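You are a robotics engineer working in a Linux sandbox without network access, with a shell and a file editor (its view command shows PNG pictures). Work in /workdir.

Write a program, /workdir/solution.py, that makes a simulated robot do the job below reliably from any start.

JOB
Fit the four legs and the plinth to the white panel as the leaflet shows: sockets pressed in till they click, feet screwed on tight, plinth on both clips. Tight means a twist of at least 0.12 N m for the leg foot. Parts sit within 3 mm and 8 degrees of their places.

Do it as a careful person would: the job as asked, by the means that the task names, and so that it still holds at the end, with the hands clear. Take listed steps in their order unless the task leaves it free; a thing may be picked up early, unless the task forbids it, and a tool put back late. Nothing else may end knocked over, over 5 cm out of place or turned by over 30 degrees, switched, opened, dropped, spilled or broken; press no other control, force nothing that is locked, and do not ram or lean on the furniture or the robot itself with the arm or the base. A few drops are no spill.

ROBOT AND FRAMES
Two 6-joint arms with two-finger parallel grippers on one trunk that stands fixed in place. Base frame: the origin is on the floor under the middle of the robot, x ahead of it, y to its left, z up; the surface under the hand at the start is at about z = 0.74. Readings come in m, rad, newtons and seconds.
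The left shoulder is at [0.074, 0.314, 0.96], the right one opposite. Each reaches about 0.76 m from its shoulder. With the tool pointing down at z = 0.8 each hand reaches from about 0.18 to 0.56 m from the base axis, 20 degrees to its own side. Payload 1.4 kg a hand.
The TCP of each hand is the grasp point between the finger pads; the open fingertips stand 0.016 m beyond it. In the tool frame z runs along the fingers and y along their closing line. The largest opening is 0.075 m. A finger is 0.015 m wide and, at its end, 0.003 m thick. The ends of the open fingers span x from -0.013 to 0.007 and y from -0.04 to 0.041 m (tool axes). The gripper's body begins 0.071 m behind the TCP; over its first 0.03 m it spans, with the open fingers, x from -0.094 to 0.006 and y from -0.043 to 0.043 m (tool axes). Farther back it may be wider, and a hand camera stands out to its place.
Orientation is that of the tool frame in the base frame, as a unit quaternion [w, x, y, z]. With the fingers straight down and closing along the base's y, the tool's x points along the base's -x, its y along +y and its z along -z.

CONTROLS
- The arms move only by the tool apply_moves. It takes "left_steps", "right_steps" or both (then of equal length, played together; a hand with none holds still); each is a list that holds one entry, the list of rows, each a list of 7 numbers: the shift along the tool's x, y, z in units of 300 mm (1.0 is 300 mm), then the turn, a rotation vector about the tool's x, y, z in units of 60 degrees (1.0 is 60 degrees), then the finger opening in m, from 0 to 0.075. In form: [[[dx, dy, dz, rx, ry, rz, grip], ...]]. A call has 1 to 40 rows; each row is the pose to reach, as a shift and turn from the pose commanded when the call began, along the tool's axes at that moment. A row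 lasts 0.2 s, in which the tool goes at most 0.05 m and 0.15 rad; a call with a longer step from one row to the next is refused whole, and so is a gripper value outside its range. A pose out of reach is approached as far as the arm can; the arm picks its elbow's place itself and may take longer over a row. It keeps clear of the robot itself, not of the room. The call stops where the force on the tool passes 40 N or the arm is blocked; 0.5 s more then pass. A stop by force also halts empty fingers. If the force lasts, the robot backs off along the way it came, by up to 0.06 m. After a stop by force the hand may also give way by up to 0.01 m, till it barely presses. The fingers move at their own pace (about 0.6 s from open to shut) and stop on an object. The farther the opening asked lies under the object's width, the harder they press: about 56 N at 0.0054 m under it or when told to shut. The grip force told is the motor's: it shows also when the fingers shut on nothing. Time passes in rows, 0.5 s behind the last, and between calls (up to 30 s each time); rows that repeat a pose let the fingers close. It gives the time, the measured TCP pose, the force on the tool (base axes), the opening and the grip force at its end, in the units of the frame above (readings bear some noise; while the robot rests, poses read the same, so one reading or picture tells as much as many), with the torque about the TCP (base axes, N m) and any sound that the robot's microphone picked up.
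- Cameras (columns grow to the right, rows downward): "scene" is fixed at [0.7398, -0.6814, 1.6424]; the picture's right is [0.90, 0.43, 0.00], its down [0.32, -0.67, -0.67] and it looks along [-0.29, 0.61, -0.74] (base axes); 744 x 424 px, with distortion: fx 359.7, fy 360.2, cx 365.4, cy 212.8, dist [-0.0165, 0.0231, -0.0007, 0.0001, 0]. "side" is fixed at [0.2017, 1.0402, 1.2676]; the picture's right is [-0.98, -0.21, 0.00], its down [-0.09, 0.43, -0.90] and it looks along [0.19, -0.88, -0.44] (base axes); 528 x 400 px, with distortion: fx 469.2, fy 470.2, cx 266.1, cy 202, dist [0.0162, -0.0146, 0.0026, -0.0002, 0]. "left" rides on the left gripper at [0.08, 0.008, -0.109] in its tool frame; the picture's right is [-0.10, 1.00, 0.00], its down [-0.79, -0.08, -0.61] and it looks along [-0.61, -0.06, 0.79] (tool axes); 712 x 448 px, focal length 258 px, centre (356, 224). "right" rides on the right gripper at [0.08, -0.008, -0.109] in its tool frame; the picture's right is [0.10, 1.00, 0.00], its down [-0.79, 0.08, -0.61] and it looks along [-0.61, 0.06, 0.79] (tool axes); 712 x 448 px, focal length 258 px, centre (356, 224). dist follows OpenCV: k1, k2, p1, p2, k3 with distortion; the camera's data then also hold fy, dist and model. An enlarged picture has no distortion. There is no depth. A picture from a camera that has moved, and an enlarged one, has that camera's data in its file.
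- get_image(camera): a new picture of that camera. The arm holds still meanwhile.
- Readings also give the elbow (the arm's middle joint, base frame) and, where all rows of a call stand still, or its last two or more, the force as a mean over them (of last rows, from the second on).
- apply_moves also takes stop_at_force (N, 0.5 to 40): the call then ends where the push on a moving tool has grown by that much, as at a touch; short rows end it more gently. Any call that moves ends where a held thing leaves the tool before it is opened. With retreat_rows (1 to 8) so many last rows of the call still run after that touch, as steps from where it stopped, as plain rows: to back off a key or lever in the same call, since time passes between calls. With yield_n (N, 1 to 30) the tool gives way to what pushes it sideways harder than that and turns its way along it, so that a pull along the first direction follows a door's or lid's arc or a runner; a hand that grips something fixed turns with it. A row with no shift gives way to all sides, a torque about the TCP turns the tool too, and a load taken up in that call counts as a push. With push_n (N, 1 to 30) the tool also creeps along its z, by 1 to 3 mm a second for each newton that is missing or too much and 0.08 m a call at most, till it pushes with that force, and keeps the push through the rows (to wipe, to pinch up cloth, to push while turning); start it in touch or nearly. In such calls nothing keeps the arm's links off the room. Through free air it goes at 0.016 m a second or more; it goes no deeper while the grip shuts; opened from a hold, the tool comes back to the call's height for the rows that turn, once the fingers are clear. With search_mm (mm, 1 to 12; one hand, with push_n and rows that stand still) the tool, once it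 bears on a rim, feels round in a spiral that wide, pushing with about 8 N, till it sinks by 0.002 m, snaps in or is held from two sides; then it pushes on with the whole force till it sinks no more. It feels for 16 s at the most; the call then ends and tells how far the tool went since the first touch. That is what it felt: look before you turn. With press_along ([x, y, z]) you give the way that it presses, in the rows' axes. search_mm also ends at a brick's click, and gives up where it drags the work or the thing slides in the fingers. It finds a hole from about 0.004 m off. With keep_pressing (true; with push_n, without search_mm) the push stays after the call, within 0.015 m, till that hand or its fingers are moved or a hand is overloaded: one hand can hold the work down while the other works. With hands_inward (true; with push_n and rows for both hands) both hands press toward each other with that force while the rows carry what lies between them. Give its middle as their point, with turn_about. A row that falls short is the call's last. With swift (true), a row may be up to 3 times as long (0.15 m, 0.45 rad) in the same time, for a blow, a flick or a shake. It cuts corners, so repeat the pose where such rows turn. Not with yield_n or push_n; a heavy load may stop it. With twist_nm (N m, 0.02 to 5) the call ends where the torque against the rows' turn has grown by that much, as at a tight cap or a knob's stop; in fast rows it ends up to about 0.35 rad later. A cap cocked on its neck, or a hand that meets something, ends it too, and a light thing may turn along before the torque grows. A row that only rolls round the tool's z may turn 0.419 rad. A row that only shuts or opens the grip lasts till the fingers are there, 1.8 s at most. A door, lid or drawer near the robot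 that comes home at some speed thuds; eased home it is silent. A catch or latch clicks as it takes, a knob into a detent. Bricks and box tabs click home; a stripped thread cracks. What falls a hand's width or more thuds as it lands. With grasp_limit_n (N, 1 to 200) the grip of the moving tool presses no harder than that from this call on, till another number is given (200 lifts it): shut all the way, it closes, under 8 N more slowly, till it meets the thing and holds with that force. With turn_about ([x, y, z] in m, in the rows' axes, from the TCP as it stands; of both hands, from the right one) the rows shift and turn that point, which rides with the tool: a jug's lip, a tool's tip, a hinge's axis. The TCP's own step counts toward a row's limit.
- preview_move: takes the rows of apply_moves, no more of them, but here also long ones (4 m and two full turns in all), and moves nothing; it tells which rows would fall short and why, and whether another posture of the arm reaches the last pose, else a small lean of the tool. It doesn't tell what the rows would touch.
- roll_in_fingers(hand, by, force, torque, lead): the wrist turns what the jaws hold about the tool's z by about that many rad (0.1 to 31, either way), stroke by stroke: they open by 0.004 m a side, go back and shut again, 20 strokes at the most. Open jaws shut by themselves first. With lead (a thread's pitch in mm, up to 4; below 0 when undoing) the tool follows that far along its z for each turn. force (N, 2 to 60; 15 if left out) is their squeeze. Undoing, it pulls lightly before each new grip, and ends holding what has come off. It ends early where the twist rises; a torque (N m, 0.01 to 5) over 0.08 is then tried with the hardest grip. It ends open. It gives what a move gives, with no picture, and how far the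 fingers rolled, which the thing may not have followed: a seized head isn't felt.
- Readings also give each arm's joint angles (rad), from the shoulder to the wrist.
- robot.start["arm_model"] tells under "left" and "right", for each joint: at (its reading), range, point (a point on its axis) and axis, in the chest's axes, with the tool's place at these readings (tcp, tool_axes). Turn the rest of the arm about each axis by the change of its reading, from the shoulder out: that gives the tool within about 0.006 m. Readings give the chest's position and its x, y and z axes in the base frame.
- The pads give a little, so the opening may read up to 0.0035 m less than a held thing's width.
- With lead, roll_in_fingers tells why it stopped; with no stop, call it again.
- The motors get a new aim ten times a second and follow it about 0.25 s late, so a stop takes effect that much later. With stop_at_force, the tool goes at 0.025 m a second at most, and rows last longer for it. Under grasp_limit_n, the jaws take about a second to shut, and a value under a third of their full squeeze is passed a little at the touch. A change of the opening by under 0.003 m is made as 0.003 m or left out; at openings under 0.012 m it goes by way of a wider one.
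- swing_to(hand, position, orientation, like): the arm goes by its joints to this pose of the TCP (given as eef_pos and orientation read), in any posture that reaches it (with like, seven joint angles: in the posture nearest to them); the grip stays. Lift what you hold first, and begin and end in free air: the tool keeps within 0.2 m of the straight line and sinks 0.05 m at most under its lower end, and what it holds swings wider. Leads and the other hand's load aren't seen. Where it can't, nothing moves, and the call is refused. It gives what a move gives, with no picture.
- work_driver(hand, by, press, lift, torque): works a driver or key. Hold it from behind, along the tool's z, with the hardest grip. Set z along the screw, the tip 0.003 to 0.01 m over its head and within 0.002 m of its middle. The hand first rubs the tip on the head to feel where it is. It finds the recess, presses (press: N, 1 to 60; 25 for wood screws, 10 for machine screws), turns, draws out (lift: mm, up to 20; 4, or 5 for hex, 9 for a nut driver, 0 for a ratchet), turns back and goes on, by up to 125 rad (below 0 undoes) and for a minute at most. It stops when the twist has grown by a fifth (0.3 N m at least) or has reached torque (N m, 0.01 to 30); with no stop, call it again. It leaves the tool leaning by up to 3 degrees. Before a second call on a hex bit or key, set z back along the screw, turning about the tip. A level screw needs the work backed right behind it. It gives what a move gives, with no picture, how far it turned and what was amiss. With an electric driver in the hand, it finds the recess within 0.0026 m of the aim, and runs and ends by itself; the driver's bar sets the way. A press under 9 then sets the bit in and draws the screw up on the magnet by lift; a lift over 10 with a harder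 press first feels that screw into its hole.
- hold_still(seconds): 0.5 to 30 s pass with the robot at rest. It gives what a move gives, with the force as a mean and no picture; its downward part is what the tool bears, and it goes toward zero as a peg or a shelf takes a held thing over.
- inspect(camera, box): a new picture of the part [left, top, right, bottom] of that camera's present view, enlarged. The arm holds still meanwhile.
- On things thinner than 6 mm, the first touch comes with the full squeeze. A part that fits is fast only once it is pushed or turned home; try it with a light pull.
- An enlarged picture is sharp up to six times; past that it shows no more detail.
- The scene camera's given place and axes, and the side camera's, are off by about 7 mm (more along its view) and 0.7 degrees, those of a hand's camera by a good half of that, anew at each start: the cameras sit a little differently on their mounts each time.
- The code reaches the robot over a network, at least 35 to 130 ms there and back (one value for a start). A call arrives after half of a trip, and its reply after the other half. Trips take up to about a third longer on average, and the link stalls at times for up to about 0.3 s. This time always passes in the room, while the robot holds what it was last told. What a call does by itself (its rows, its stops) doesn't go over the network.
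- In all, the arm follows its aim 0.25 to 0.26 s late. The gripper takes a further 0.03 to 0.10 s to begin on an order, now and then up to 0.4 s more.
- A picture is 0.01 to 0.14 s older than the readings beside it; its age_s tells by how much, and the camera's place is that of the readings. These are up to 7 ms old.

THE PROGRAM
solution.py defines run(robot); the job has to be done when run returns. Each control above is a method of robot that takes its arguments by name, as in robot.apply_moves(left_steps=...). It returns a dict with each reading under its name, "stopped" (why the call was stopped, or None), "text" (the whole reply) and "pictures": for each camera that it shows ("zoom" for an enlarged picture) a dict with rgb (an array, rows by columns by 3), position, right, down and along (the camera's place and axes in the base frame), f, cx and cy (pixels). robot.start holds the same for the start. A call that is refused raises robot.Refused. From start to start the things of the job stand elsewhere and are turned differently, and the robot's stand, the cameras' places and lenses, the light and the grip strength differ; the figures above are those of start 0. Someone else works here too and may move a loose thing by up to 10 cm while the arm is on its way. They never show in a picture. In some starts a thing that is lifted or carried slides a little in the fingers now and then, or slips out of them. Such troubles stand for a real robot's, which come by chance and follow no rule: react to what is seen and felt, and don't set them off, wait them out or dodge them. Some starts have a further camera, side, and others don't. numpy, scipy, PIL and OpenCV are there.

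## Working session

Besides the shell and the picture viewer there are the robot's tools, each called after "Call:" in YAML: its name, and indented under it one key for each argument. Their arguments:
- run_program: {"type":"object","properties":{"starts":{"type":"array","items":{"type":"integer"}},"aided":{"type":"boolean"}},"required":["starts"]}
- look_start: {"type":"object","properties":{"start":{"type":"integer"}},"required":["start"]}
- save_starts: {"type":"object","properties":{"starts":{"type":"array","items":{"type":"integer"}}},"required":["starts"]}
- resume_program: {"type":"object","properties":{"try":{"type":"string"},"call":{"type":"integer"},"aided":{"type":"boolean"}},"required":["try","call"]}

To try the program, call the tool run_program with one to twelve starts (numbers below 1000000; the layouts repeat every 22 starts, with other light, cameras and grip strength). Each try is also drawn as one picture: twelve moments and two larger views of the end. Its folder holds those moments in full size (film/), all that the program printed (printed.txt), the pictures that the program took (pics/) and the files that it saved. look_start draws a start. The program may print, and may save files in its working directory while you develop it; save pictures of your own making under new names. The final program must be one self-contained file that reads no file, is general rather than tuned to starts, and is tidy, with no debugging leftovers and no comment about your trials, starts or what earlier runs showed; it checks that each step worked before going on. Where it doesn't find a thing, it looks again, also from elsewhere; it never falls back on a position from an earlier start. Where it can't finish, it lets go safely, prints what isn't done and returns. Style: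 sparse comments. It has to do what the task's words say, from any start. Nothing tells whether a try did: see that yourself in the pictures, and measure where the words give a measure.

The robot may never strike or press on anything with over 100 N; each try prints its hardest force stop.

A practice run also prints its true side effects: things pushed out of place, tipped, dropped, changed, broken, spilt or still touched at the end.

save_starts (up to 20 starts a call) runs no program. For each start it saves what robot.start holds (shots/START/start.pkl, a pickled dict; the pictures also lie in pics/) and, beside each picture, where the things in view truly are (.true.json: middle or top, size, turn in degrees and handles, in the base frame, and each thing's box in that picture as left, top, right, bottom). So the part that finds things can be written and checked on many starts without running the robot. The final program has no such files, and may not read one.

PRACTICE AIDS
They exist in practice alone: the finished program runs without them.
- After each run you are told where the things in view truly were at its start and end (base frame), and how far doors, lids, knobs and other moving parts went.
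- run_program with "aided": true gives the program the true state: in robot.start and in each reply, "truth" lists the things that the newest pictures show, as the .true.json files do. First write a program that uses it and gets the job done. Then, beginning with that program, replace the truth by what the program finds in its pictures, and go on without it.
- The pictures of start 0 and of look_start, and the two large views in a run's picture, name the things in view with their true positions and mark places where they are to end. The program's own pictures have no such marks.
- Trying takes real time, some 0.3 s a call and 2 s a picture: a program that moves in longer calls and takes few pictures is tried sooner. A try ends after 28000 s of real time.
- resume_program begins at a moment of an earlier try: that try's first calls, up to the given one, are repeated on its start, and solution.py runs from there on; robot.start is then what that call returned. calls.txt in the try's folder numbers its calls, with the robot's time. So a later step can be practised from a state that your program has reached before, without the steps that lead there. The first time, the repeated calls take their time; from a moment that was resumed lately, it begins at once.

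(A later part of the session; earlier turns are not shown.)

```bash
cd /workdir; sed -n 268,298p dev/p9_steps.py; cat dev/p4_arm.py
```

```text
                    value = min(first[at], second.max()) + 0.1 * (first[at] + second.max())
                    if value > best[0]:
                        best = value, holder, TUBE_HOLDS[at], FOOT_TURNS[row, 0], 10 * heading
        if not np.isfinite(best[0]):
            raise Trouble("the hands find no room to tighten the foot")
        log("tightening", best[1].side, "%.2f" % best[0], "holder tilt %.0f" % (np.arccos(-best[2][2, 2]) / DEG), "turner tilt %.0f" % (np.arccos(-best[3][2, 2]) / DEG))
        return best[1:]

    def settle(self, hole):
        for kind in {"tube", "foot"} & set(self.legs[hole]):
            self.legs[hole][kind].T = self.home(kind, hole)

    def tighten(self, hole):
        """One hand holds the tube and feels the twist, while the other turns the foot till its fingers slip."""
        self.settle(hole)
        holder, hold, tool, middle = self.plan_tightening(hole)
        turner = self.other(holder)
        self.park(turner)
        self.take(holder, self.legs[hole]["tube"], hold, 0.034, FROM_THE_SIDE)
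        frame = self.take_foot(turner, hole, tool, middle + 20, FROM_THE_SIDE, TURNING_GRIP)
        holder.note(turner.reply)
        unloaded, felt, grip = holder.twist, [], TURNING_GRIP
        while len(felt) < 50:
            self.swing(turner, frame, middle + 20, middle - 20)
            holder.note(turner.reply)
            felt.append(min(unloaded - holder.twist, turner.twist))
            log("  twist %.2f %.2f" % (unloaded - holder.twist, turner.twist), grip, turner.reply[turner.side + "_finger_force"], ((turner.tip - frame[:3, 3]) * 1e3).round(1))
            if len(felt) > 1 and min(felt[-2:]) > TIGHT:
                break
            if len(felt) > 1 and TIGHT / 3 < felt[-1] < TIGHT:
                grip = min(grip + 2, 2 * TURNING_GRIP)


# ---------------------------------------------------------------- one arm

FRICTION = np.array([3, 13, 15, 11, 9, 9]) * 1e-3
# Spread of what the readings miss: joint zeros, flex, play, base shift and tilt, camera shift and turn.
READING_ERRORS = np.array([20, 20, 20, 60, 50, 50, 0.01, 2, 3, 10, 20, 0.01, 2, 1, 1, 1, 1.5, 1.5,
                           12, 12, 5, 6, 10, 0.01, 4, 4, 4, 10, 10, 10]) * 1e-3
WIDEST, FULL_GRIP = 0.075, 200


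def camera_pose(picture):
    axes = np.array([picture["right"], picture["down"], picture["along"]]).T
    return pose(picture["position"], Rotation.from_matrix(axes).as_matrix())


class Arm:
    """Moves one arm in true room coordinates and takes pictures with its camera."""

    def __init__(self, robot, side):
        self.robot, self.side, self.sign = robot, side, 1 if side == "left" else -1
        self.base = np.array([0.06, 0.3 * self.sign, 0.96])
        self.errors, self.sightings = np.zeros(len(READING_ERRORS)), []
        self.q, self.way, self.aim = None, np.zeros(6), None
        self.lag = {1: FRICTION.copy(), -1: -FRICTION}
        self.held, self.hold, self.grip, self.limit = None, pose(), WIDEST, FULL_GRIP
        self.span, self.way_out, self.load, self.borne = 0.0, (), 0.0, np.zeros(6)
        self.note(robot.start)
        self.lens = robot.get_image(camera=side)["pictures"][side]
        camera, tool = camera_pose(self.lens), chain(self.base, self.q)[0]
        self.mount = pose([0.08, 0.008 * self.sign, -0.1095], (inv(tool) @ camera)[:3, :3])
        self.skew = (tool @ self.mount)[:3, 3] - camera[:3, 3]

    def note(self, reply):
        self.reply, self.width = reply, reply[self.side + "_gripper_width"]
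        self.force, self.twist = np.array(reply[self.side + "_contact_force"]), reply[self.side + "_torque"][2]
        R = Rotation.from_quat(np.roll(reply[self.side + "_orientation"], -1)).as_matrix()
        self.arrive(pose(reply[self.side + "_eef_pos"], R))

    def arrive(self, T):
        q = joints_for(self.base, T)
        if np.isfinite(q).all():
            if self.q is not None:
                self.way = np.where(abs(q - self.q) > 0.006, np.sign(q - self.q), self.way)
            self.q = q

    # The true hand differs from the readings; a few pictures of the panel tell how.

    def truly(self, q, way=0.0, errors=None):
        e = self.errors if errors is None else errors
        q = q + e[:6] + e[6:12] * own_weight(self.base, q) + e[12:18] * way
        return pose(self.base + e[18:21], turn(e[21:24])) @ chain(np.zeros(3), q)[0]

    def joints(self, T):
        e = self.errors
        q = joints_for(np.zeros(3), inv(pose(self.base + e[18:21], turn(e[21:24]))) @ T) - e[:6]
        return q - e[6:12] * own_weight(self.base, q)

    def true_mount(self, errors=None):
        e = self.errors if errors is None else errors
        return nudged(self.mount, e[24:27], e[27:30])

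    @property
    def play(self):
        return self.errors[12:18]

    @property
    def links(self):
        """The joint angles with the play of the gears added."""
        return self.q + self.play * self.way

    @property
    def T(self):
        return self.truly(self.q, self.way)

    def calibrate(self, panel, movable):
        """Fits the reading errors to the sightings of the panel, and its place too if it is movable."""
        q, way, seen, root = (np.array(v) for v in zip(*self.sightings))

        def placed(x):
            return nudged(panel.T, x[-3:] * [1, 1, 0], Z * x[-1]) if movable else panel.T

        def misses(x):
            errors = x[:-3] * READING_ERRORS
            found, P = self.truly(q, way, errors) @ self.true_mount(errors) @ seen, placed(x)
            miss = np.c_[found[:, :3, 3] - P[:3, 3], turn_of(found[:, :3, :3] @ P[:3, :3].T)]
            miss = (root @ miss[..., None]).ravel()
            return np.r_[miss / (1 + miss ** 2 / 9) ** 0.25, x]

        x = least_squares(misses, np.r_[self.errors / READING_ERRORS, 0, 0, 0], method="lm").x
        self.errors, panel.T = x[:-3] * READING_ERRORS, placed(x)

    # Pictures.

    def own_bodies(self, T):
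        return [Body("hand", T, fingers(self.width, 1.5)), Body("hand", T, HOUSING)]

    def look(self, points=None):
        """A picture from the hand, enlarged round the points if some are given."""
        if points is None:
            picture = self.robot.get_image(camera=self.side)["pictures"][self.side]
        else:
            whole = View(self.lens, self.T @ self.true_mount())
            pixels = whole.project(points)[0]
            low, high = np.clip([pixels.min(0), pixels.max(0)], 0, whole.size)
            half = whole.size * np.clip(((high - low) / whole.size).max(), 1 / 6, 1) / 2
            middle = np.clip((low + high) / 2, half, whole.size - half)
            frame = [int(round(v)) for v in (*(middle - half), *(middle + half))]
            picture = self.robot.inspect(camera=self.side, box=frame)["pictures"]["zoom"]
        self.arrive(nudged(camera_pose(picture), self.skew) @ inv(self.mount))
        view = View(picture, self.T @ self.true_mount(), self.own_bodies(self.T))
        view.q, view.way, view.width = self.q, self.way, self.width
        return view

    # Motion.

    def call(self, name, **arguments):
        try:
            self.note(getattr(self.robot, name)(**arguments))
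        except self.robot.Refused as refusal:
            raise Trouble(f"{name} was refused: {refusal}") from None
        stopped = self.reply["stopped"] or ("fell short" if " short" in self.reply["text"] else "")
        if stopped:
            self.aim = None
        if "left the tool" in stopped:
            self.held, self.load = None, 0.0
            raise Slipped("a part slipped out of the fingers")
        return stopped

    def take_aim(self):
        """Makes the command known again after a stop."""
        T = chain(self.base, self.q)[0]
        try:
            self.call("swing_to", hand=self.side, position=T[:3, 3].tolist(),
                      orientation=np.roll(Rotation.from_matrix(T[:3, :3]).as_quat(), 1).tolist())
        except Slipped:
            raise
        except Trouble:
            pass
        self.aim, self.borne = joints_for(self.base, T), np.zeros(6)

    def command(self, aims, grip=None, **options):
        """Sends one row for each set of joint angles; tells why the arm stopped early, if it did."""
        if self.aim is None:
            self.take_aim()
        self.grip = self.grip if grip is None else grip
        aims = np.array(aims)
        while len(aims):
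            steps = inv(chain(self.base, self.aim)[0]) @ chain(self.base, aims[:40])[0]
            turns = turn_of(steps)
            n = max(1, int(np.cumprod(norm(turns) < 1.5).sum()))
            rows = np.c_[steps[:n, :3, 3] / 0.3, turns[:n] / (60 * DEG), np.full(n, self.grip)]
            stopped = self.call("apply_moves", **{self.side + "_steps": [rows.tolist()]}, **options)
            if stopped:
                return stopped
            self.aim, aims = aims[n - 1], aims[n:]
        return ""

    def paced(self, path, speed):
        """Rows along a path of joint angles that start and end gently."""
        path = np.array(path)
        dense = np.vstack([np.linspace(a, b, 12, endpoint=False) for a, b in zip(path, path[1:])] + [path[-1:]])
        T = chain(self.base, dense)[0]
        shifts = norm(np.diff(T[:, :3, 3], axis=0))
        turns = norm(turn_of(T[1:, :3, :3] @ T[:-1, :3, :3].transpose(0, 2, 1)))
        length = np.r_[0, np.cumsum(np.maximum(shifts / 0.042, turns / 0.125) / speed + 1e-9)]
        n = int(np.ceil(length[-1] + 0.8)) if length[-1] > 0.5 else 1
        strides = np.r_[0.6, np.ones(n - 2), 0.6] if n > 1 else np.ones(1)
        at = np.cumsum(strides) / strides.sum() * length[-1]
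        return np.array([np.interp(at, length, joint) for joint in dense.T]).T

    def follow(self, path, speed=1.0, grip=None, push=None):
        """Leads the joints along a path, with the command far enough ahead to beat their friction.

        With push, the tip pushes with that force on the way, and eases off at the end.
        """
        if self.aim is None:
            self.take_aim()
        start, stuck, way = self.q, self.links, self.way
        aims, lead = [self.aim], self.aim - self.q - self.borne
        for q in self.paced([stuck, *path], speed * 0.9):
            moves = abs(q - stuck) > 0.002
            way, stuck = np.where(moves, np.sign(q - stuck), way), np.where(moves, q, stuck)
            lead = np.where(moves, np.where(way > 0, self.lag[1], self.lag[-1]), lead)
            aim = stuck - self.play * way + lead
            aims.append(aim + self.strain(q, 0 * Z if push is None else push))
        self.borne = self.strain(stuck, 0 * Z)
        if push is not None:
            aims.append(aim + self.borne)
        stopped = self.command([row for a, b in zip(aims, aims[1:]) for row in self.split(a, b)], grip)
        if stopped:
            raise Trouble(f"the {self.side} arm was stopped: {stopped}")
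        if not self.load and not (self.held and self.held.fitted):
            for sign, lag in self.lag.items():
                lag += ((way == sign) & (sign * (self.q - start) > 0.05)) * 0.25 * np.clip(
                    self.aim - self.q - lag, -0.008, 0.008)

    def split(self, a, b):
        step = gap(*chain(self.base, [a, b])[0])
        return np.linspace(a, b, int(max(norm(step[:3]) / 0.047, norm(step[3:]) / 0.135)) + 2)[1:]

    def line(self, T, start=None):
        """Joint angles along the straight way to T."""
        start = self.T if start is None else start
        n = int(norm(gap(start, T) * np.repeat([1, 0.2], 3)) / 0.02) + 1
        return self.joints(np.array([between(start, T, (i + 1) / n) for i in range(n)]))

    def glide(self, T, speed=0.5, push=None):
        path = self.line(T)
        if slack(path).min() < -0.06:
            raise Trouble("a pose is out of reach")
        self.follow(path, speed, push=push)

    def correct(self, T):
        """Takes out what friction has left of the way to T."""
        step = self.joints(T) - self.links
        way = np.sign(step)
        fresh = self.links + step - self.play * way + self.borne + np.where(way > 0, self.lag[1], self.lag[-1])
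        aim = np.where(abs(step) < 0.002, self.aim, np.where(way == self.way, self.aim + step, fresh))
        self.command(np.linspace(self.aim, aim, 3)[1:])

    def work_fingers(self, grip, limit=FULL_GRIP):
        if self.aim is None:
            self.take_aim()
        options, self.limit = {} if limit == self.limit else {"grasp_limit_n": limit}, limit
        self.command([self.aim] * 2, grip, **options)

    # Fine work with the end of the held part.

    @property
    def tip(self):
        return (self.T @ self.hold)[:3, 3]

    def rates(self, q=None):
        """How the tip shifts with each joint."""
        T, places, axes = chain(self.base, self.q if q is None else q)
        return np.cross(axes, (T @ self.hold)[:3, 3] - places).T

    def strain(self, q, force):
        """How far the command must lead each joint to carry the load and push with the force."""
        return self.rates(q).T @ (force + self.load * Z) / STIFFNESS

    def weigh(self):
        """Corrects the load by how far the joints hang behind their command."""
        rate = self.rates()[2] / STIFFNESS
        behind = self.aim - self.q - self.borne - np.where(self.way > 0, self.lag[1], self.lag[-1])
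        self.load = np.clip(self.load + rate @ behind / (rate @ rate), 2, 10)
        log("weigh %.2f" % self.load, (behind * 1e3).round(1), self.way, (rate * 1e3).round(1))

    def trim(self, target):
        """Turns the wrist, whose steps are the finest, till the shoulder alone would lower the tip onto the target."""
        last = np.zeros(6)
        for _ in range(7):
            J = self.rates()
            onto_level = (np.eye(3) - np.outer(J[:, 1], Z) / J[2, 1])[:2]
            miss = onto_level @ (target - self.tip)
            log("trim", miss * 1e3, (self.tip - target)[2] * 1e3)
            if norm(miss) < 0.5 * MM:
                break
            step, aim = np.zeros(6), self.aim.copy()
            step[3:5] = np.linalg.solve(onto_level @ J[:, 3:5], miss)
            for k in np.flatnonzero(abs(step) > 0.0012):
                fresh = self.q[k] + self.borne[k] + step[k] + 0.5 * self.lag[np.sign(step[k])][k]
                aim[k] = aim[k] + step[k] if step[k] * last[k] > 0 else fresh
            self.command(np.linspace(self.aim, aim, 3)[1:])
            last = step

    def lower(self, level):
        """Brings the tip to the level by the shoulder alone."""
        self.follow([self.links + np.eye(6)[1] * (level - self.tip[2]) / self.rates()[2, 1]], 0.2)

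    def bear(self, T, force, rows=3):
        """Commands the held part to T, and so much farther that its tip pushes with the force; tells of a stop."""
        if self.aim is None:
            self.take_aim()
        self.borne = self.strain(self.q, 0 * Z)
        aim = self.joints(T @ inv(self.hold)) - self.play * self.way + self.strain(self.q, force)
        step = aim - self.borne - self.q
        aim += (abs(step) > 0.002) * np.where(step > 0, self.lag[1], self.lag[-1]) * [1, 1, 1, 0.5, 0.5, 0.5]
        rows = np.linspace(self.aim, aim, rows + 1)
        if slack(aim) < -0.15:
            raise Trouble("the arm can't press there")
        return self.command([row for a, b in zip(rows, rows[1:]) for row in self.split(a, b)])

    def ease(self):
        self.bear(self.T @ self.hold, 0 * Z)

    def heard(self, sound):
        return any(line.startswith("heard") and sound in line for line in self.reply["text"].splitlines())
```

```bash
cd /workdir; cat dev/p2_shapes.py dev/p6_find.py
```

```text
# ---------------------------------------------------------------- shapes

BLACK, GREY, IVORY = np.array([80.0, 79, 84]), np.array([118.0, 118, 124]), np.array([235.0, 226, 196])
WHITE, BLUE, GREEN = np.array([240.0, 238, 232]), np.array([65.0, 95, 170]), np.array([175.0, 195, 165])
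WOOD, HOLE = np.array([165.0, 140, 102]), np.array([85.0, 65, 45])


class Round:
    """A cylinder or sleeve on the z axis; sizes in mm."""

    def __init__(self, low, high, outer, colour, inner=0.0, at=(0, 0), shade=0.55):
        self.low, self.high, self.outer, self.inner = (v * MM for v in (low, high, outer, inner))
        self.colour, self.side, self.at = colour, colour * shade, np.r_[at, 0] * MM

    def lifted(self, by):
        solid = copy.copy(self)
        solid.low, solid.high = self.low + by, self.high + by
        return solid

    def hit(self, o, d):
        """Distance along each ray from o, the surface's normal, and how much light gets there."""
        o = o - self.at
        a, b = (d[:, :2] ** 2).sum(1) + 1e-12, d[:, :2] @ o[:2]

        def span(r):
            root = b * b - a * (o[:2] @ o[:2] - r * r)
            root = np.sqrt(np.where(root > 0, root, np.nan))
            return (-b - root) / a, (-b + root) / a

        t0, t1 = (self.low - o[2]) / (d[:, 2] + 1e-12), (self.high - o[2]) / (d[:, 2] + 1e-12)
        near, far = span(self.outer)
        cap = np.minimum(t0, t1)
        t, out = np.maximum(near, cap), np.minimum(far, np.maximum(t0, t1))
        wall, bore = near > cap, np.zeros(len(d), bool)
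        if self.inner:
            near, far = span(self.inner)
            bore = (near < t) & (far > t)
            t = np.where(bore, far, t)
        t = np.where((t < out) & (t > 0), t, np.inf)
        radial = unit((o + np.minimum(t, 9)[:, None] * d) * [1, 1, 0]) * np.where(bore, -1, 1)[:, None]
        return t, np.where((wall | bore)[:, None], radial, -np.sign(d[:, 2:]) * Z), np.where(bore, 0.7, 1.0)

    def edges(self, eye, step):
        points, tangents = [], []
        heights = (self.high, self.low) if self.high - self.low > MM else (self.high,)
        for r in filter(None, (self.outer, self.inner)):
            c = ring(int(np.clip(2 * np.pi * r / step, 14, 90)))
            points += [c * r + Z * z for z in heights]
            tangents += [np.cross(Z, c)] * len(heights)
        eye = (eye - self.at) * [1, 1, 0]
        if norm(eye) > self.outer and self.high - self.low > 2 * step:
            z = np.arange(self.low + step, self.high - step / 2, step)[:, None]
            for sign in (1, -1):
                points.append(turn(Z * sign * np.arccos(self.outer / norm(eye))) @ unit(eye) * self.outer + z * Z)
                tangents.append(Z + 0 * z)
        return np.vstack(points) + self.at, np.vstack(tangents)

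    def distance(self, p):
        r = np.hypot(p[..., 0] - self.at[0], p[..., 1] - self.at[1]) - self.outer
        h = np.maximum(self.low - p[..., 2], p[..., 2] - self.high)
        return np.hypot(np.maximum(r, 0), np.maximum(h, 0)) + np.minimum(np.maximum(r, h), 0)

    @functools.cache
    def skin(self, step):
        heights = np.linspace(self.low, self.high, int((self.high - self.low) / step) + 2)
        return np.vstack([ring(14) * self.outer + Z * z for z in heights]) + self.at


class Block:
    """The convex hull of some corners; sizes in mm."""

    def __init__(self, corners, colour, side=None):
        self.corners = np.array(corners, float) * MM
        self.colour, self.side = colour, colour * 0.6 if side is None else side
        self.planes = np.unique(ConvexHull(self.corners).equations.round(7) + 0.0, axis=0)
        on = abs(self.corners @ self.planes[:, :3].T + self.planes[:, 3]) < 1e-6
        self.lines = [(self.corners[i], self.corners[j]) for i, j in itertools.combinations(range(len(on)), 2)
                      if (on[i] & on[j]).sum() > 1]
        self.known = {}

    def hit(self, o, d):
        rate = d @ self.planes[:, :3].T + 1e-12
        t = -(self.planes[:, :3] @ o + self.planes[:, 3]) / rate
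        entry = np.where(rate < 0, t, -np.inf)
        near, far = entry.max(1), np.where(rate > 0, t, np.inf).min(1)
        return np.where((near < far) & (near > 0), near, np.inf), self.planes[entry.argmax(1), :3], np.ones(len(d))

    def edges(self, eye, step):
        if step not in self.known:
            points, tangents = [np.zeros((0, 3))], [np.zeros((0, 3))]
            for a, b in self.lines:
                n = min(int(norm(b - a) / step + 0.5), 50)
                points.append(a + (np.arange(n)[:, None] + 1) / (n + 1) * (b - a))
                tangents.append(np.tile(unit(b - a), (n, 1)))
            self.known[step] = np.vstack(points), np.vstack(tangents)
        return self.known[step]

    def distance(self, p):
        return (p @ self.planes[:, :3].T + self.planes[:, 3]).max(-1)

    def skin(self, step):
        return np.vstack([self.corners, self.edges(None, step)[0]])


def box(x, y, z, colour=BLACK, side=None):
    return Block(list(itertools.product(x, y, z)), colour, side)


class Body:
    """A rigid thing: its kind, its solids and its pose."""

    def __init__(self, kind, T, solids=None):
        self.kind, self.T, self.solids = kind, T, solids or SHAPES[kind]
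        self.fitted, self.found = False, 1.0
        self.points = np.vstack([s.skin(10 * MM) for s in self.solids])
        self.centre = (self.points.min(0) + self.points.max(0)) / 2
        self.radius = norm(self.points - self.centre).max()

    @property
    def middle(self):
        return apply(self.T, self.centre)

    def distance(self, points):
        local = apply(inv(self.T), points)
        return np.min([s.distance(local) for s in self.solids], 0)


HOLES = [(65, -100), (65, 100), (-95, -100), (-95, 100)]
FAR, NEAR = HOLES[:2], HOLES[2:]
PEG, SOCKET_FLOOR, SOCKET_TOP, TUBE_TOP, CLIP_TOP, STEM, FOOT_TOP = 11, 15, 41, 126, 16, 24, 44
SLOT_HEIGHT, PLINTH_TOP = 40, 145

SHAPES = {
    "panel": [box((-135, 135), (-150, 150), (-18, 0), WHITE, WOOD * 0.9),
              box((123, 133), (-148, 148), (0, 0.02), BLUE)] + [Round(0, 0.02, 7.7, HOLE, at=at) for at in HOLES],
    "socket": [Round(0, PEG, 7, BLACK), Round(PEG, SOCKET_FLOOR, 27.9, BLACK),
               Round(SOCKET_FLOOR, SOCKET_TOP, 21.45, BLACK, 18.4)],
    "tube": [Round(0, 84, 16.9, BLACK * 0.58, shade=0.95), Round(84, 124, 16.9, BLACK * 0.58, 11.65, shade=0.95),
             Round(124, TUBE_TOP, 15.9, BLACK, 11.65)],
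    "clip": [Round(0, CLIP_TOP, 21, IVORY, 18.5), box((20, 31.5), (-4, 4), (0, CLIP_TOP), IVORY),
             Block([(x, s * y, z) for x in (31.5, 34.5) for s in (1, -1)
                    for y, z in ((5, 0), (10, 5), (10, 11), (5, 16))], IVORY)],
    "foot": [Round(0.7, 28, 10.1, BLACK), Round(28, 31.3, 15, BLACK), Round(31.3, 42.3, 25.9, GREY * 0.58, shade=0.95),
             Round(42.3, FOOT_TOP, 24.5, GREY)],
    "plinth": [box((0, 16), (-150, 150), (0, PLINTH_TOP), GREEN)] + [
        box(x, (c + s * y0, c + s * y1), (SLOT_HEIGHT - h, SLOT_HEIGHT + h))
        for c in (100, -100) for s in (1, -1)
        for x, y0, y1, h in (((-7.8, -5.2), 5.6, 14.2, 17.7), ((-5.2, 0), 11.5, 14.2, 17.7),
                             ((-1.3, 0), 14.2, 25.8, 9.8))],
    "block": [box((-77, 77), (-77, 77), (0, 18), WOOD)],
    "high block": [box((-77, 77), (-77, 77), (0, 24), WOOD)],
    "rest": [box((-31, 47), (-62, 62), (-8, 28), WOOD)],
    "link": [Round(-40, 40, 42, BLACK)],
}


def fingers(width, grow=0.0):
    """The two fingers in the tool frame, each in a lower and an upper piece."""
    sections = ((16, -6, 3), (-25, -32, 11), (-48, -55, 20), (-58, -93, 25), (-71, -93, 25))
    return [Block([(x, s * y, z + (grow if z > 0 else 0)) for z, back, thick in piece
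                   for x in (7 + grow, back - grow) for y in (width / 2 / MM - grow, width / 2 / MM + thick + grow)],
                  BLACK * 0.7) for s in (1, -1) for piece in (sections[:3], sections[2:])]


HOUSING = [box((-94, 7), (-46, 46), (-101, -68)), Round(-200, -101, 31, BLACK, at=(-44, 0))]
CAMERA_ARM = [box((72, 104), (-20, 20), (-135, -103)), box((-15, 72), (-12, 12), (-124, -113))]



# ---------------------------------------------------------------- finding things

PANEL_TOP = TABLE + 0.018


def square_grid(x, y):
    return np.stack(np.meshgrid(x, y, [0.0], indexing="ij"), -1)[:, :, 0]


def table_grid(pitch):
    return square_grid(np.arange(0.13, 0.82, pitch), np.arange(-0.78, 0.78, pitch))


def best_match(grid, layers, shapes, half, yaws):
    """Scores and yaws of the best match at each grid point; shapes(x, y) gives one kernel for each layer."""
    pitch = grid[1, 0, 0] - grid[0, 0, 0]
    u = square_grid(*[np.arange(-int(half / pitch), int(half / pitch) + 1) * pitch] * 2)
    scores = np.array([sum(cv2.filter2D(layer.astype(np.float32), -1, kernel * 1.0, borderType=cv2.BORDER_CONSTANT)
                           for layer, kernel in zip(layers, shapes(*np.moveaxis(u @ turn(Z * yaw), -1, 0)[:2])))
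                       for yaw in yaws])
    return scores.max(0), np.asarray(yaws)[scores.argmax(0)]


def peaks(score, least, apart, most):
    tops = np.argwhere((score == ndimage.maximum_filter(score, 2 * apart + 1)) & (score > least))
    return sorted(map(tuple, tops), key=lambda at: -score[at])[:most]


def share(mask):
    return mask / mask.sum()


def spot_panel(view):
    """The panel's rough pose: a white rectangle with a blue stripe."""
    grid = table_grid(0.005) + Z * PANEL_TOP
    rgb, ok = view.from_above(view.rgb, grid).astype(float), view.from_above(view.uncovered(), grid) > 0
    white = (rgb.min(2) > 0.72 * np.percentile(rgb.min(2)[ok], 98)) & ok
    blue = (rgb[..., 2] > 1.25 * rgb[..., 0] + 5) & ok

    def shapes(x, y):
        out = np.maximum(abs(x) - 0.135, abs(y) - 0.15)
        return np.where(out < 0, 1, -1 * (out < 0.04)), 20 * ((abs(x - 0.128) < 0.006) & (abs(y) < 0.15))

    layers = np.where(white, 1.0, -0.5) * ok, cv2.GaussianBlur(blue * 1.0, (0, 0), 3)
    score, yaw = best_match(grid, layers, shapes, 0.24, np.arange(-30, 31, 3) * DEG)
    at = np.unravel_index(score.argmax(), score.shape)
    return pose(grid[at], turn(Z * yaw[at]))


def sight_panel(arm, view, guess, rough):
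    """Adds the panel, as this view shows it, to the arm's sightings."""
    seen = Body("panel", guess)
    reaches = ((30, 25, 18, 12) if rough else ()) + (12, 8, 5, 3, 2, 1.5)
    found, count, information = refine(seen, [view], [25, 25, 25, 5, 5, 5], reaches=reaches, step=7 * MM)
    if found < 0.55 or count < 45:
        return False
    lever = np.eye(6)
    lever[:3, 3:] = np.cross(seen.T[:3, 3] - view.eye, np.eye(3))
    spread = np.linalg.inv(information + np.eye(6)) + lever @ np.diag(np.repeat([4e-4, 8e-4], 3) ** 2) @ lever.T
    arm.sightings.append((view.q, view.way, inv(view.T) @ seen.T, np.linalg.cholesky(np.linalg.inv(spread)).T))
    return True


BARE, DARK, LEAFY = 1, 2, 3


def tones(view):
    """The picture against the bare table's colour: lightness, greyness, and a class for each pixel."""
    grid = square_grid(np.arange(0.27, 0.7, 0.01), np.arange(-0.6, 0.6, 0.01)) + Z * TABLE
    table = np.log(view.from_above(view.rgb * view.uncovered()[..., None], grid).reshape(-1, 3) + 8.0)
    wood = table[(table[:, 0] - table[:, 2] > 0.27) & (table[:, 0] - table[:, 1] < 0.33)]
    wood = np.median(wood, 0) if len(wood) > 20 else np.log(WOOD * 0.8)
    r, g, b = np.moveaxis(np.log(view.rgb + np.float32(8)) - np.float32(wood), -1, 0)
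    kind = np.where((g < -1.0) | (b - r > 0.28) & (g < 0.05), DARK, BARE)
    kind[(g - r > 0.12) & (2 * g - r - b > 0.02) & (g > -1.2)] = LEAFY
    return np.clip(np.stack([128 + 100 * g, 128 + 100 * (b - r), kind * view.uncovered()], -1), 0, 255).astype(np.uint8)


class Survey:
    """What a set of views shows on the table."""

    def __init__(self, views):
        self.views, self.tones = views, [tones(view) for view in views]

    def hide(self, bodies):
        for view, image in zip(self.views, self.tones):
            image[..., 2] *= view.uncovered(bodies)

    def gather(self, grid):
        return np.moveaxis([view.from_above(image, grid) for view, image in zip(self.views, self.tones)], -1, 0)

    def filled(self, grid, kind):
        """In what share of the views the points are of this class."""
        classes = self.gather(grid)[2]
        return (classes == kind).sum(0) / np.maximum((classes > 0).sum(0), 2.3)

    def surface(self, grid):
        """Mean lightness and greyness at the points, from the views in which no part hides them."""
        light, grey, classes = self.gather(grid)
        bare = classes == BARE
        return [((layer - np.float32(128)) * bare).sum(0) / (bare.sum(0) + 0.3) / 100 for layer in (light, grey)]

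    def classes_at(self, points):
        found = []
        for view, image in zip(self.views, self.tones):
            pixels, depth = view.project(points)
            ok = view.inside(pixels) & (depth > 0.03)
            u, v = np.where(ok[:, None], pixels + 0.5, 0).astype(int).T
            found.append(image[v, u, 2] * ok)
        return np.array(found)

    def best_for(self, body):
        """The numbers of the views that show the body best."""
        shown = (self.classes_at(apply(body.T, body.points[::max(1, len(body.points) // 24)])) > 0).mean(1)
        worth = shown ** 3 / norm(body.middle - [view.eye for view in self.views])
        return [i for i in np.argsort(-worth)[:4] if worth[i] > 0.3]

    def fitted(self, body, others, doubt, reaches=(8, 5, 3, 1.5)):
        """Fits the body to the views that show it best; gives the share of its edges that were found."""
        views = [self.views[i] for i in self.best_for(body)]
        near = [other for other in others if norm(other.middle - body.middle) < 0.2 + other.radius]
        found, count, _ = refine(body, views, doubt, near, reaches, 1.0, 4 * MM)
        return found if count > 30 and len(views) > 1 else 0.0

    def blocks(self):
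        grid = table_grid(0.004)
        light, grey = self.surface(grid + Z * (TABLE + 0.02))

        def shapes(x, y):
            out = np.maximum(abs(x), abs(y)) - 0.075
            return [share(out < 0) - share((out > 0) & (out < 0.016))]

        warm = np.clip(0.5 * light - grey, 0, 0.25) * (grey < 0.1)
        score, yaw = best_match(grid, [warm], shapes, 0.13, np.arange(-45, 45, 3) * DEG)
        tops = sorted(peaks(score, 0.08, 35, 2), key=lambda at: at[1])
        return [Body(kind, pose(grid[at] + Z * TABLE, turn(Z * yaw[at])))
                for kind, at in zip(("high block", "block"), tops)]

    def plinth(self, others):
        grid = table_grid(0.004)

        def shapes(x, y):
            out = np.maximum(abs(x) - 0.008, abs(y) - 0.15)
            return [share(out < 0) - 0.5 * share((out > 0.004) & (out < 0.025))]

        top = self.filled(grid + Z * (TABLE + 0.143), LEAFY) ** 2
        score, yaw = best_match(grid, [top], shapes, 0.18, np.arange(0, 180, 3) * DEG)
        for at in peaks(score, 0.2, 30, 2):
            sides = []
            for flip in (0, np.pi):
                T = pose(grid[at] + Z * (TABLE + 0.008), turn(Z * (yaw[at] + flip))) @ pose(-8 * MM * X)
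                body = Body("plinth", T)
                found = self.fitted(body, others, [15, 15, 6, 2, 2, 5], (15, 12, 8, 5, 3, 1.5))
                rails = apply(body.T, [(-7 * MM, y * MM, SLOT_HEIGHT * MM) for y in (-110, -90, 90, 110)])
                facing = [(view.eye - body.middle) @ body.T[:3, 0] < -0.1 for view in self.views]
                classes = self.classes_at(rails)[facing]
                sides.append(((classes == DARK).sum() / ((classes > 0).sum() + 4), found, body))
            _, found, body = max(sides, key=lambda side: side[0])
            if found > 0.3:
                return body
        return None

    def clips(self, others):
        grid, candidates = table_grid(0.002), []

        def shapes(x, y):
            r, tab = np.hypot(x, y), (x > 0.02) & (x < 0.035) & (abs(y) < np.where(x > 0.031, 0.009, 0.003))
            return [share((abs(r - 0.0195) < 0.002) | tab) - 0.5 * share((abs(r - 0.0265) < 0.002) & ~tab)
                    - 0.5 * share(abs(r - 0.013) < 0.002)]

        for level in (TABLE, PANEL_TOP + 0.002):
            light, grey = self.surface(grid + Z * (level + CLIP_TOP * MM))
            pale = np.clip(light, -0.3, 0.6) + np.minimum(grey, 0.6 - grey)
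            score, yaw = best_match(grid, [pale], shapes, 0.04, np.arange(0, 360, 12) * DEG)
            candidates += [(score[at], pose(grid[at] + Z * level, turn(Z * yaw[at])))
                           for at in peaks(score, 0.08, 12, 6)]
        fits = []
        for _, T in sorted(candidates, key=lambda c: -c[0])[:8]:
            body = Body("clip", T)
            fits.append((self.fitted(body, others, [5, 5, 3, 3, 3, 12], (4, 3, 2, 1.5)), body))
        return fits

    def dark_guesses(self):
        """Resting poses that fill the space which is dark in all views, likeliest first."""
        pitch = 0.006
        grid, guesses = table_grid(pitch), []
        hull = [self.filled(grid + Z * (TABLE + z), DARK) ** 3 for z in np.arange(0.003, 0.165, pitch)]
        hull = np.pad(np.float32(hull), ((0, 4), (16, 16), (16, 16)))
        for kind in ("socket", "tube", "foot"):
            poses = resting_poses(kind)
            scores = np.zeros((len(poses), *grid.shape[:2]), np.float32)
            for T, score in zip(poses, scores):
                for points, sign in zip(inside_and_outside(kind), (1, -1)):
                    cells = np.round(apply(T, points) / pitch - [-16, -16, 0.5]).astype(int)
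                    cells = cells[cells[:, 2] >= 0]
                    score += sign / len(cells) * sum(hull[k, i:i + len(score), j:j + score.shape[1]]
                                                     for i, j, k in cells)
            for i, j in peaks(scores.max(0), 0.22, 5, 14):
                near = np.s_[max(i - 2, 0):i + 3, max(j - 2, 0):j + 3]
                for T, score in zip(poses, scores):
                    weight = np.exp(40 * score[near])[..., None]
                    at = (grid[near] * weight).sum((0, 1)) / weight.sum() + Z * TABLE
                    if score[near].max() > 0.6 * scores[:, i, j].max():
                        guesses.append((score[near].max() + 0.2 * (lean(T) < 0.1), kind, nudged(T, at)))
        return [guess[1:] for guess in sorted(guesses, key=lambda guess: -guess[0])]

    def dark_parts(self, others):
        fits = []
        for kind, T in self.dark_guesses():
            body = Body(kind, T)
            tried = [found for found, old in fits if norm(old.middle - body.middle) < 0.025]
            taken = any(found > 0.68 and old.distance(body.middle) < 0.015 for found, old in fits)
            if not taken and len(tried) < 50 and len(fits) < 400:
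                fits.append((self.fitted(body, others, [8, 8, 4, 12, 12, 12]), body))
        return fits

    def overlap(self, body, ground):
        """The dark and the bare area that the body covers in a mean view, in square metres."""
        sunk = any(under.distance(apply(body.T, 8 * MM * Z)) < 0 for under in ground)
        body = Body(body.kind, body.T, body.solids[sunk:])
        areas, seen = np.zeros(4), 0.01
        for i in self.best_for(body):
            view = self.views[i]
            inner = cv2.erode(view.covered([body]), np.ones((3, 3), np.uint8))
            counts, depth = np.bincount(self.tones[i][..., 2][inner > 0], minlength=4), view.project(body.middle)[1]
            areas += counts * (depth / view.f) ** 2 * depth / norm(body.middle - view.eye)
            seen += counts[1:].sum() / max(counts.sum(), 1)
        return areas[DARK] / seen, areas[BARE] / seen

    def parts(self, ground, fixed):
        """The loose parts on the table or the ground bodies, apart from the fixed ones."""
        self.hide(fixed)
        parts, ranked = [], []
        for found, body in self.dark_parts(ground + fixed):
            if found > 0.4:
                dark, bare = self.overlap(body, ground)
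                ranked.append((max(dark - bare, 0) * found ** 2, body, dark > 2.3 * bare))
        ranked += [(found * 1e-7, body, found > 0.5) for found, body in self.clips(ground + fixed)]
        for _, body, likely in sorted(ranked, key=lambda entry: -entry[0]):
            points = apply(body.T, inside_and_outside(body.kind)[0])
            if likely and all((other.distance(points) < 0).mean() < 0.1 for other in fixed + parts):
                body.found = self.fitted(body, ground + fixed + parts, [4, 4, 4, 6, 6, 6], (3, 1.5))
                if body.found > 0.4:
                    parts.append(body)
        return parts


RESTING_LEANS = {"socket": (0, 27, 103, 180), "tube": (0, 90), "foot": (0, 61, 90, 180), "clip": (0,)}


def resting(kind, tilt, heading):
    """The pose of a part that rests on the plane z = 0, with its middle over the origin."""
    body = Body(kind, pose(R=turn(Z * heading) @ turn(Y * tilt)))
    return nudged(body.T, -np.r_[body.middle[:2], apply(body.T, body.points)[:, 2].min()])


@functools.cache
def resting_poses(kind):
    poses = []
    for tilt in RESTING_LEANS[kind]:
        levels = (0, 0.007, 0.018) if tilt == 0 else (0, 0.018) if tilt > 20 else (0,)
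        for level, heading in itertools.product(levels, range(0, 360, 30 if tilt % 180 else 360)):
            poses.append(nudged(resting(kind, tilt * DEG, heading * DEG), Z * level))
    return poses


@functools.cache
def inside_and_outside(kind):
    body = Body(kind, pose())
    points = np.random.default_rng(0).uniform(body.points.min(0) - 0.014, body.points.max(0) + 0.014, (3000, 3))
    distance = body.distance(points)
    return points[distance < -MM][:60], points[(distance > 0.006) & (distance < 0.014)][:80]
```

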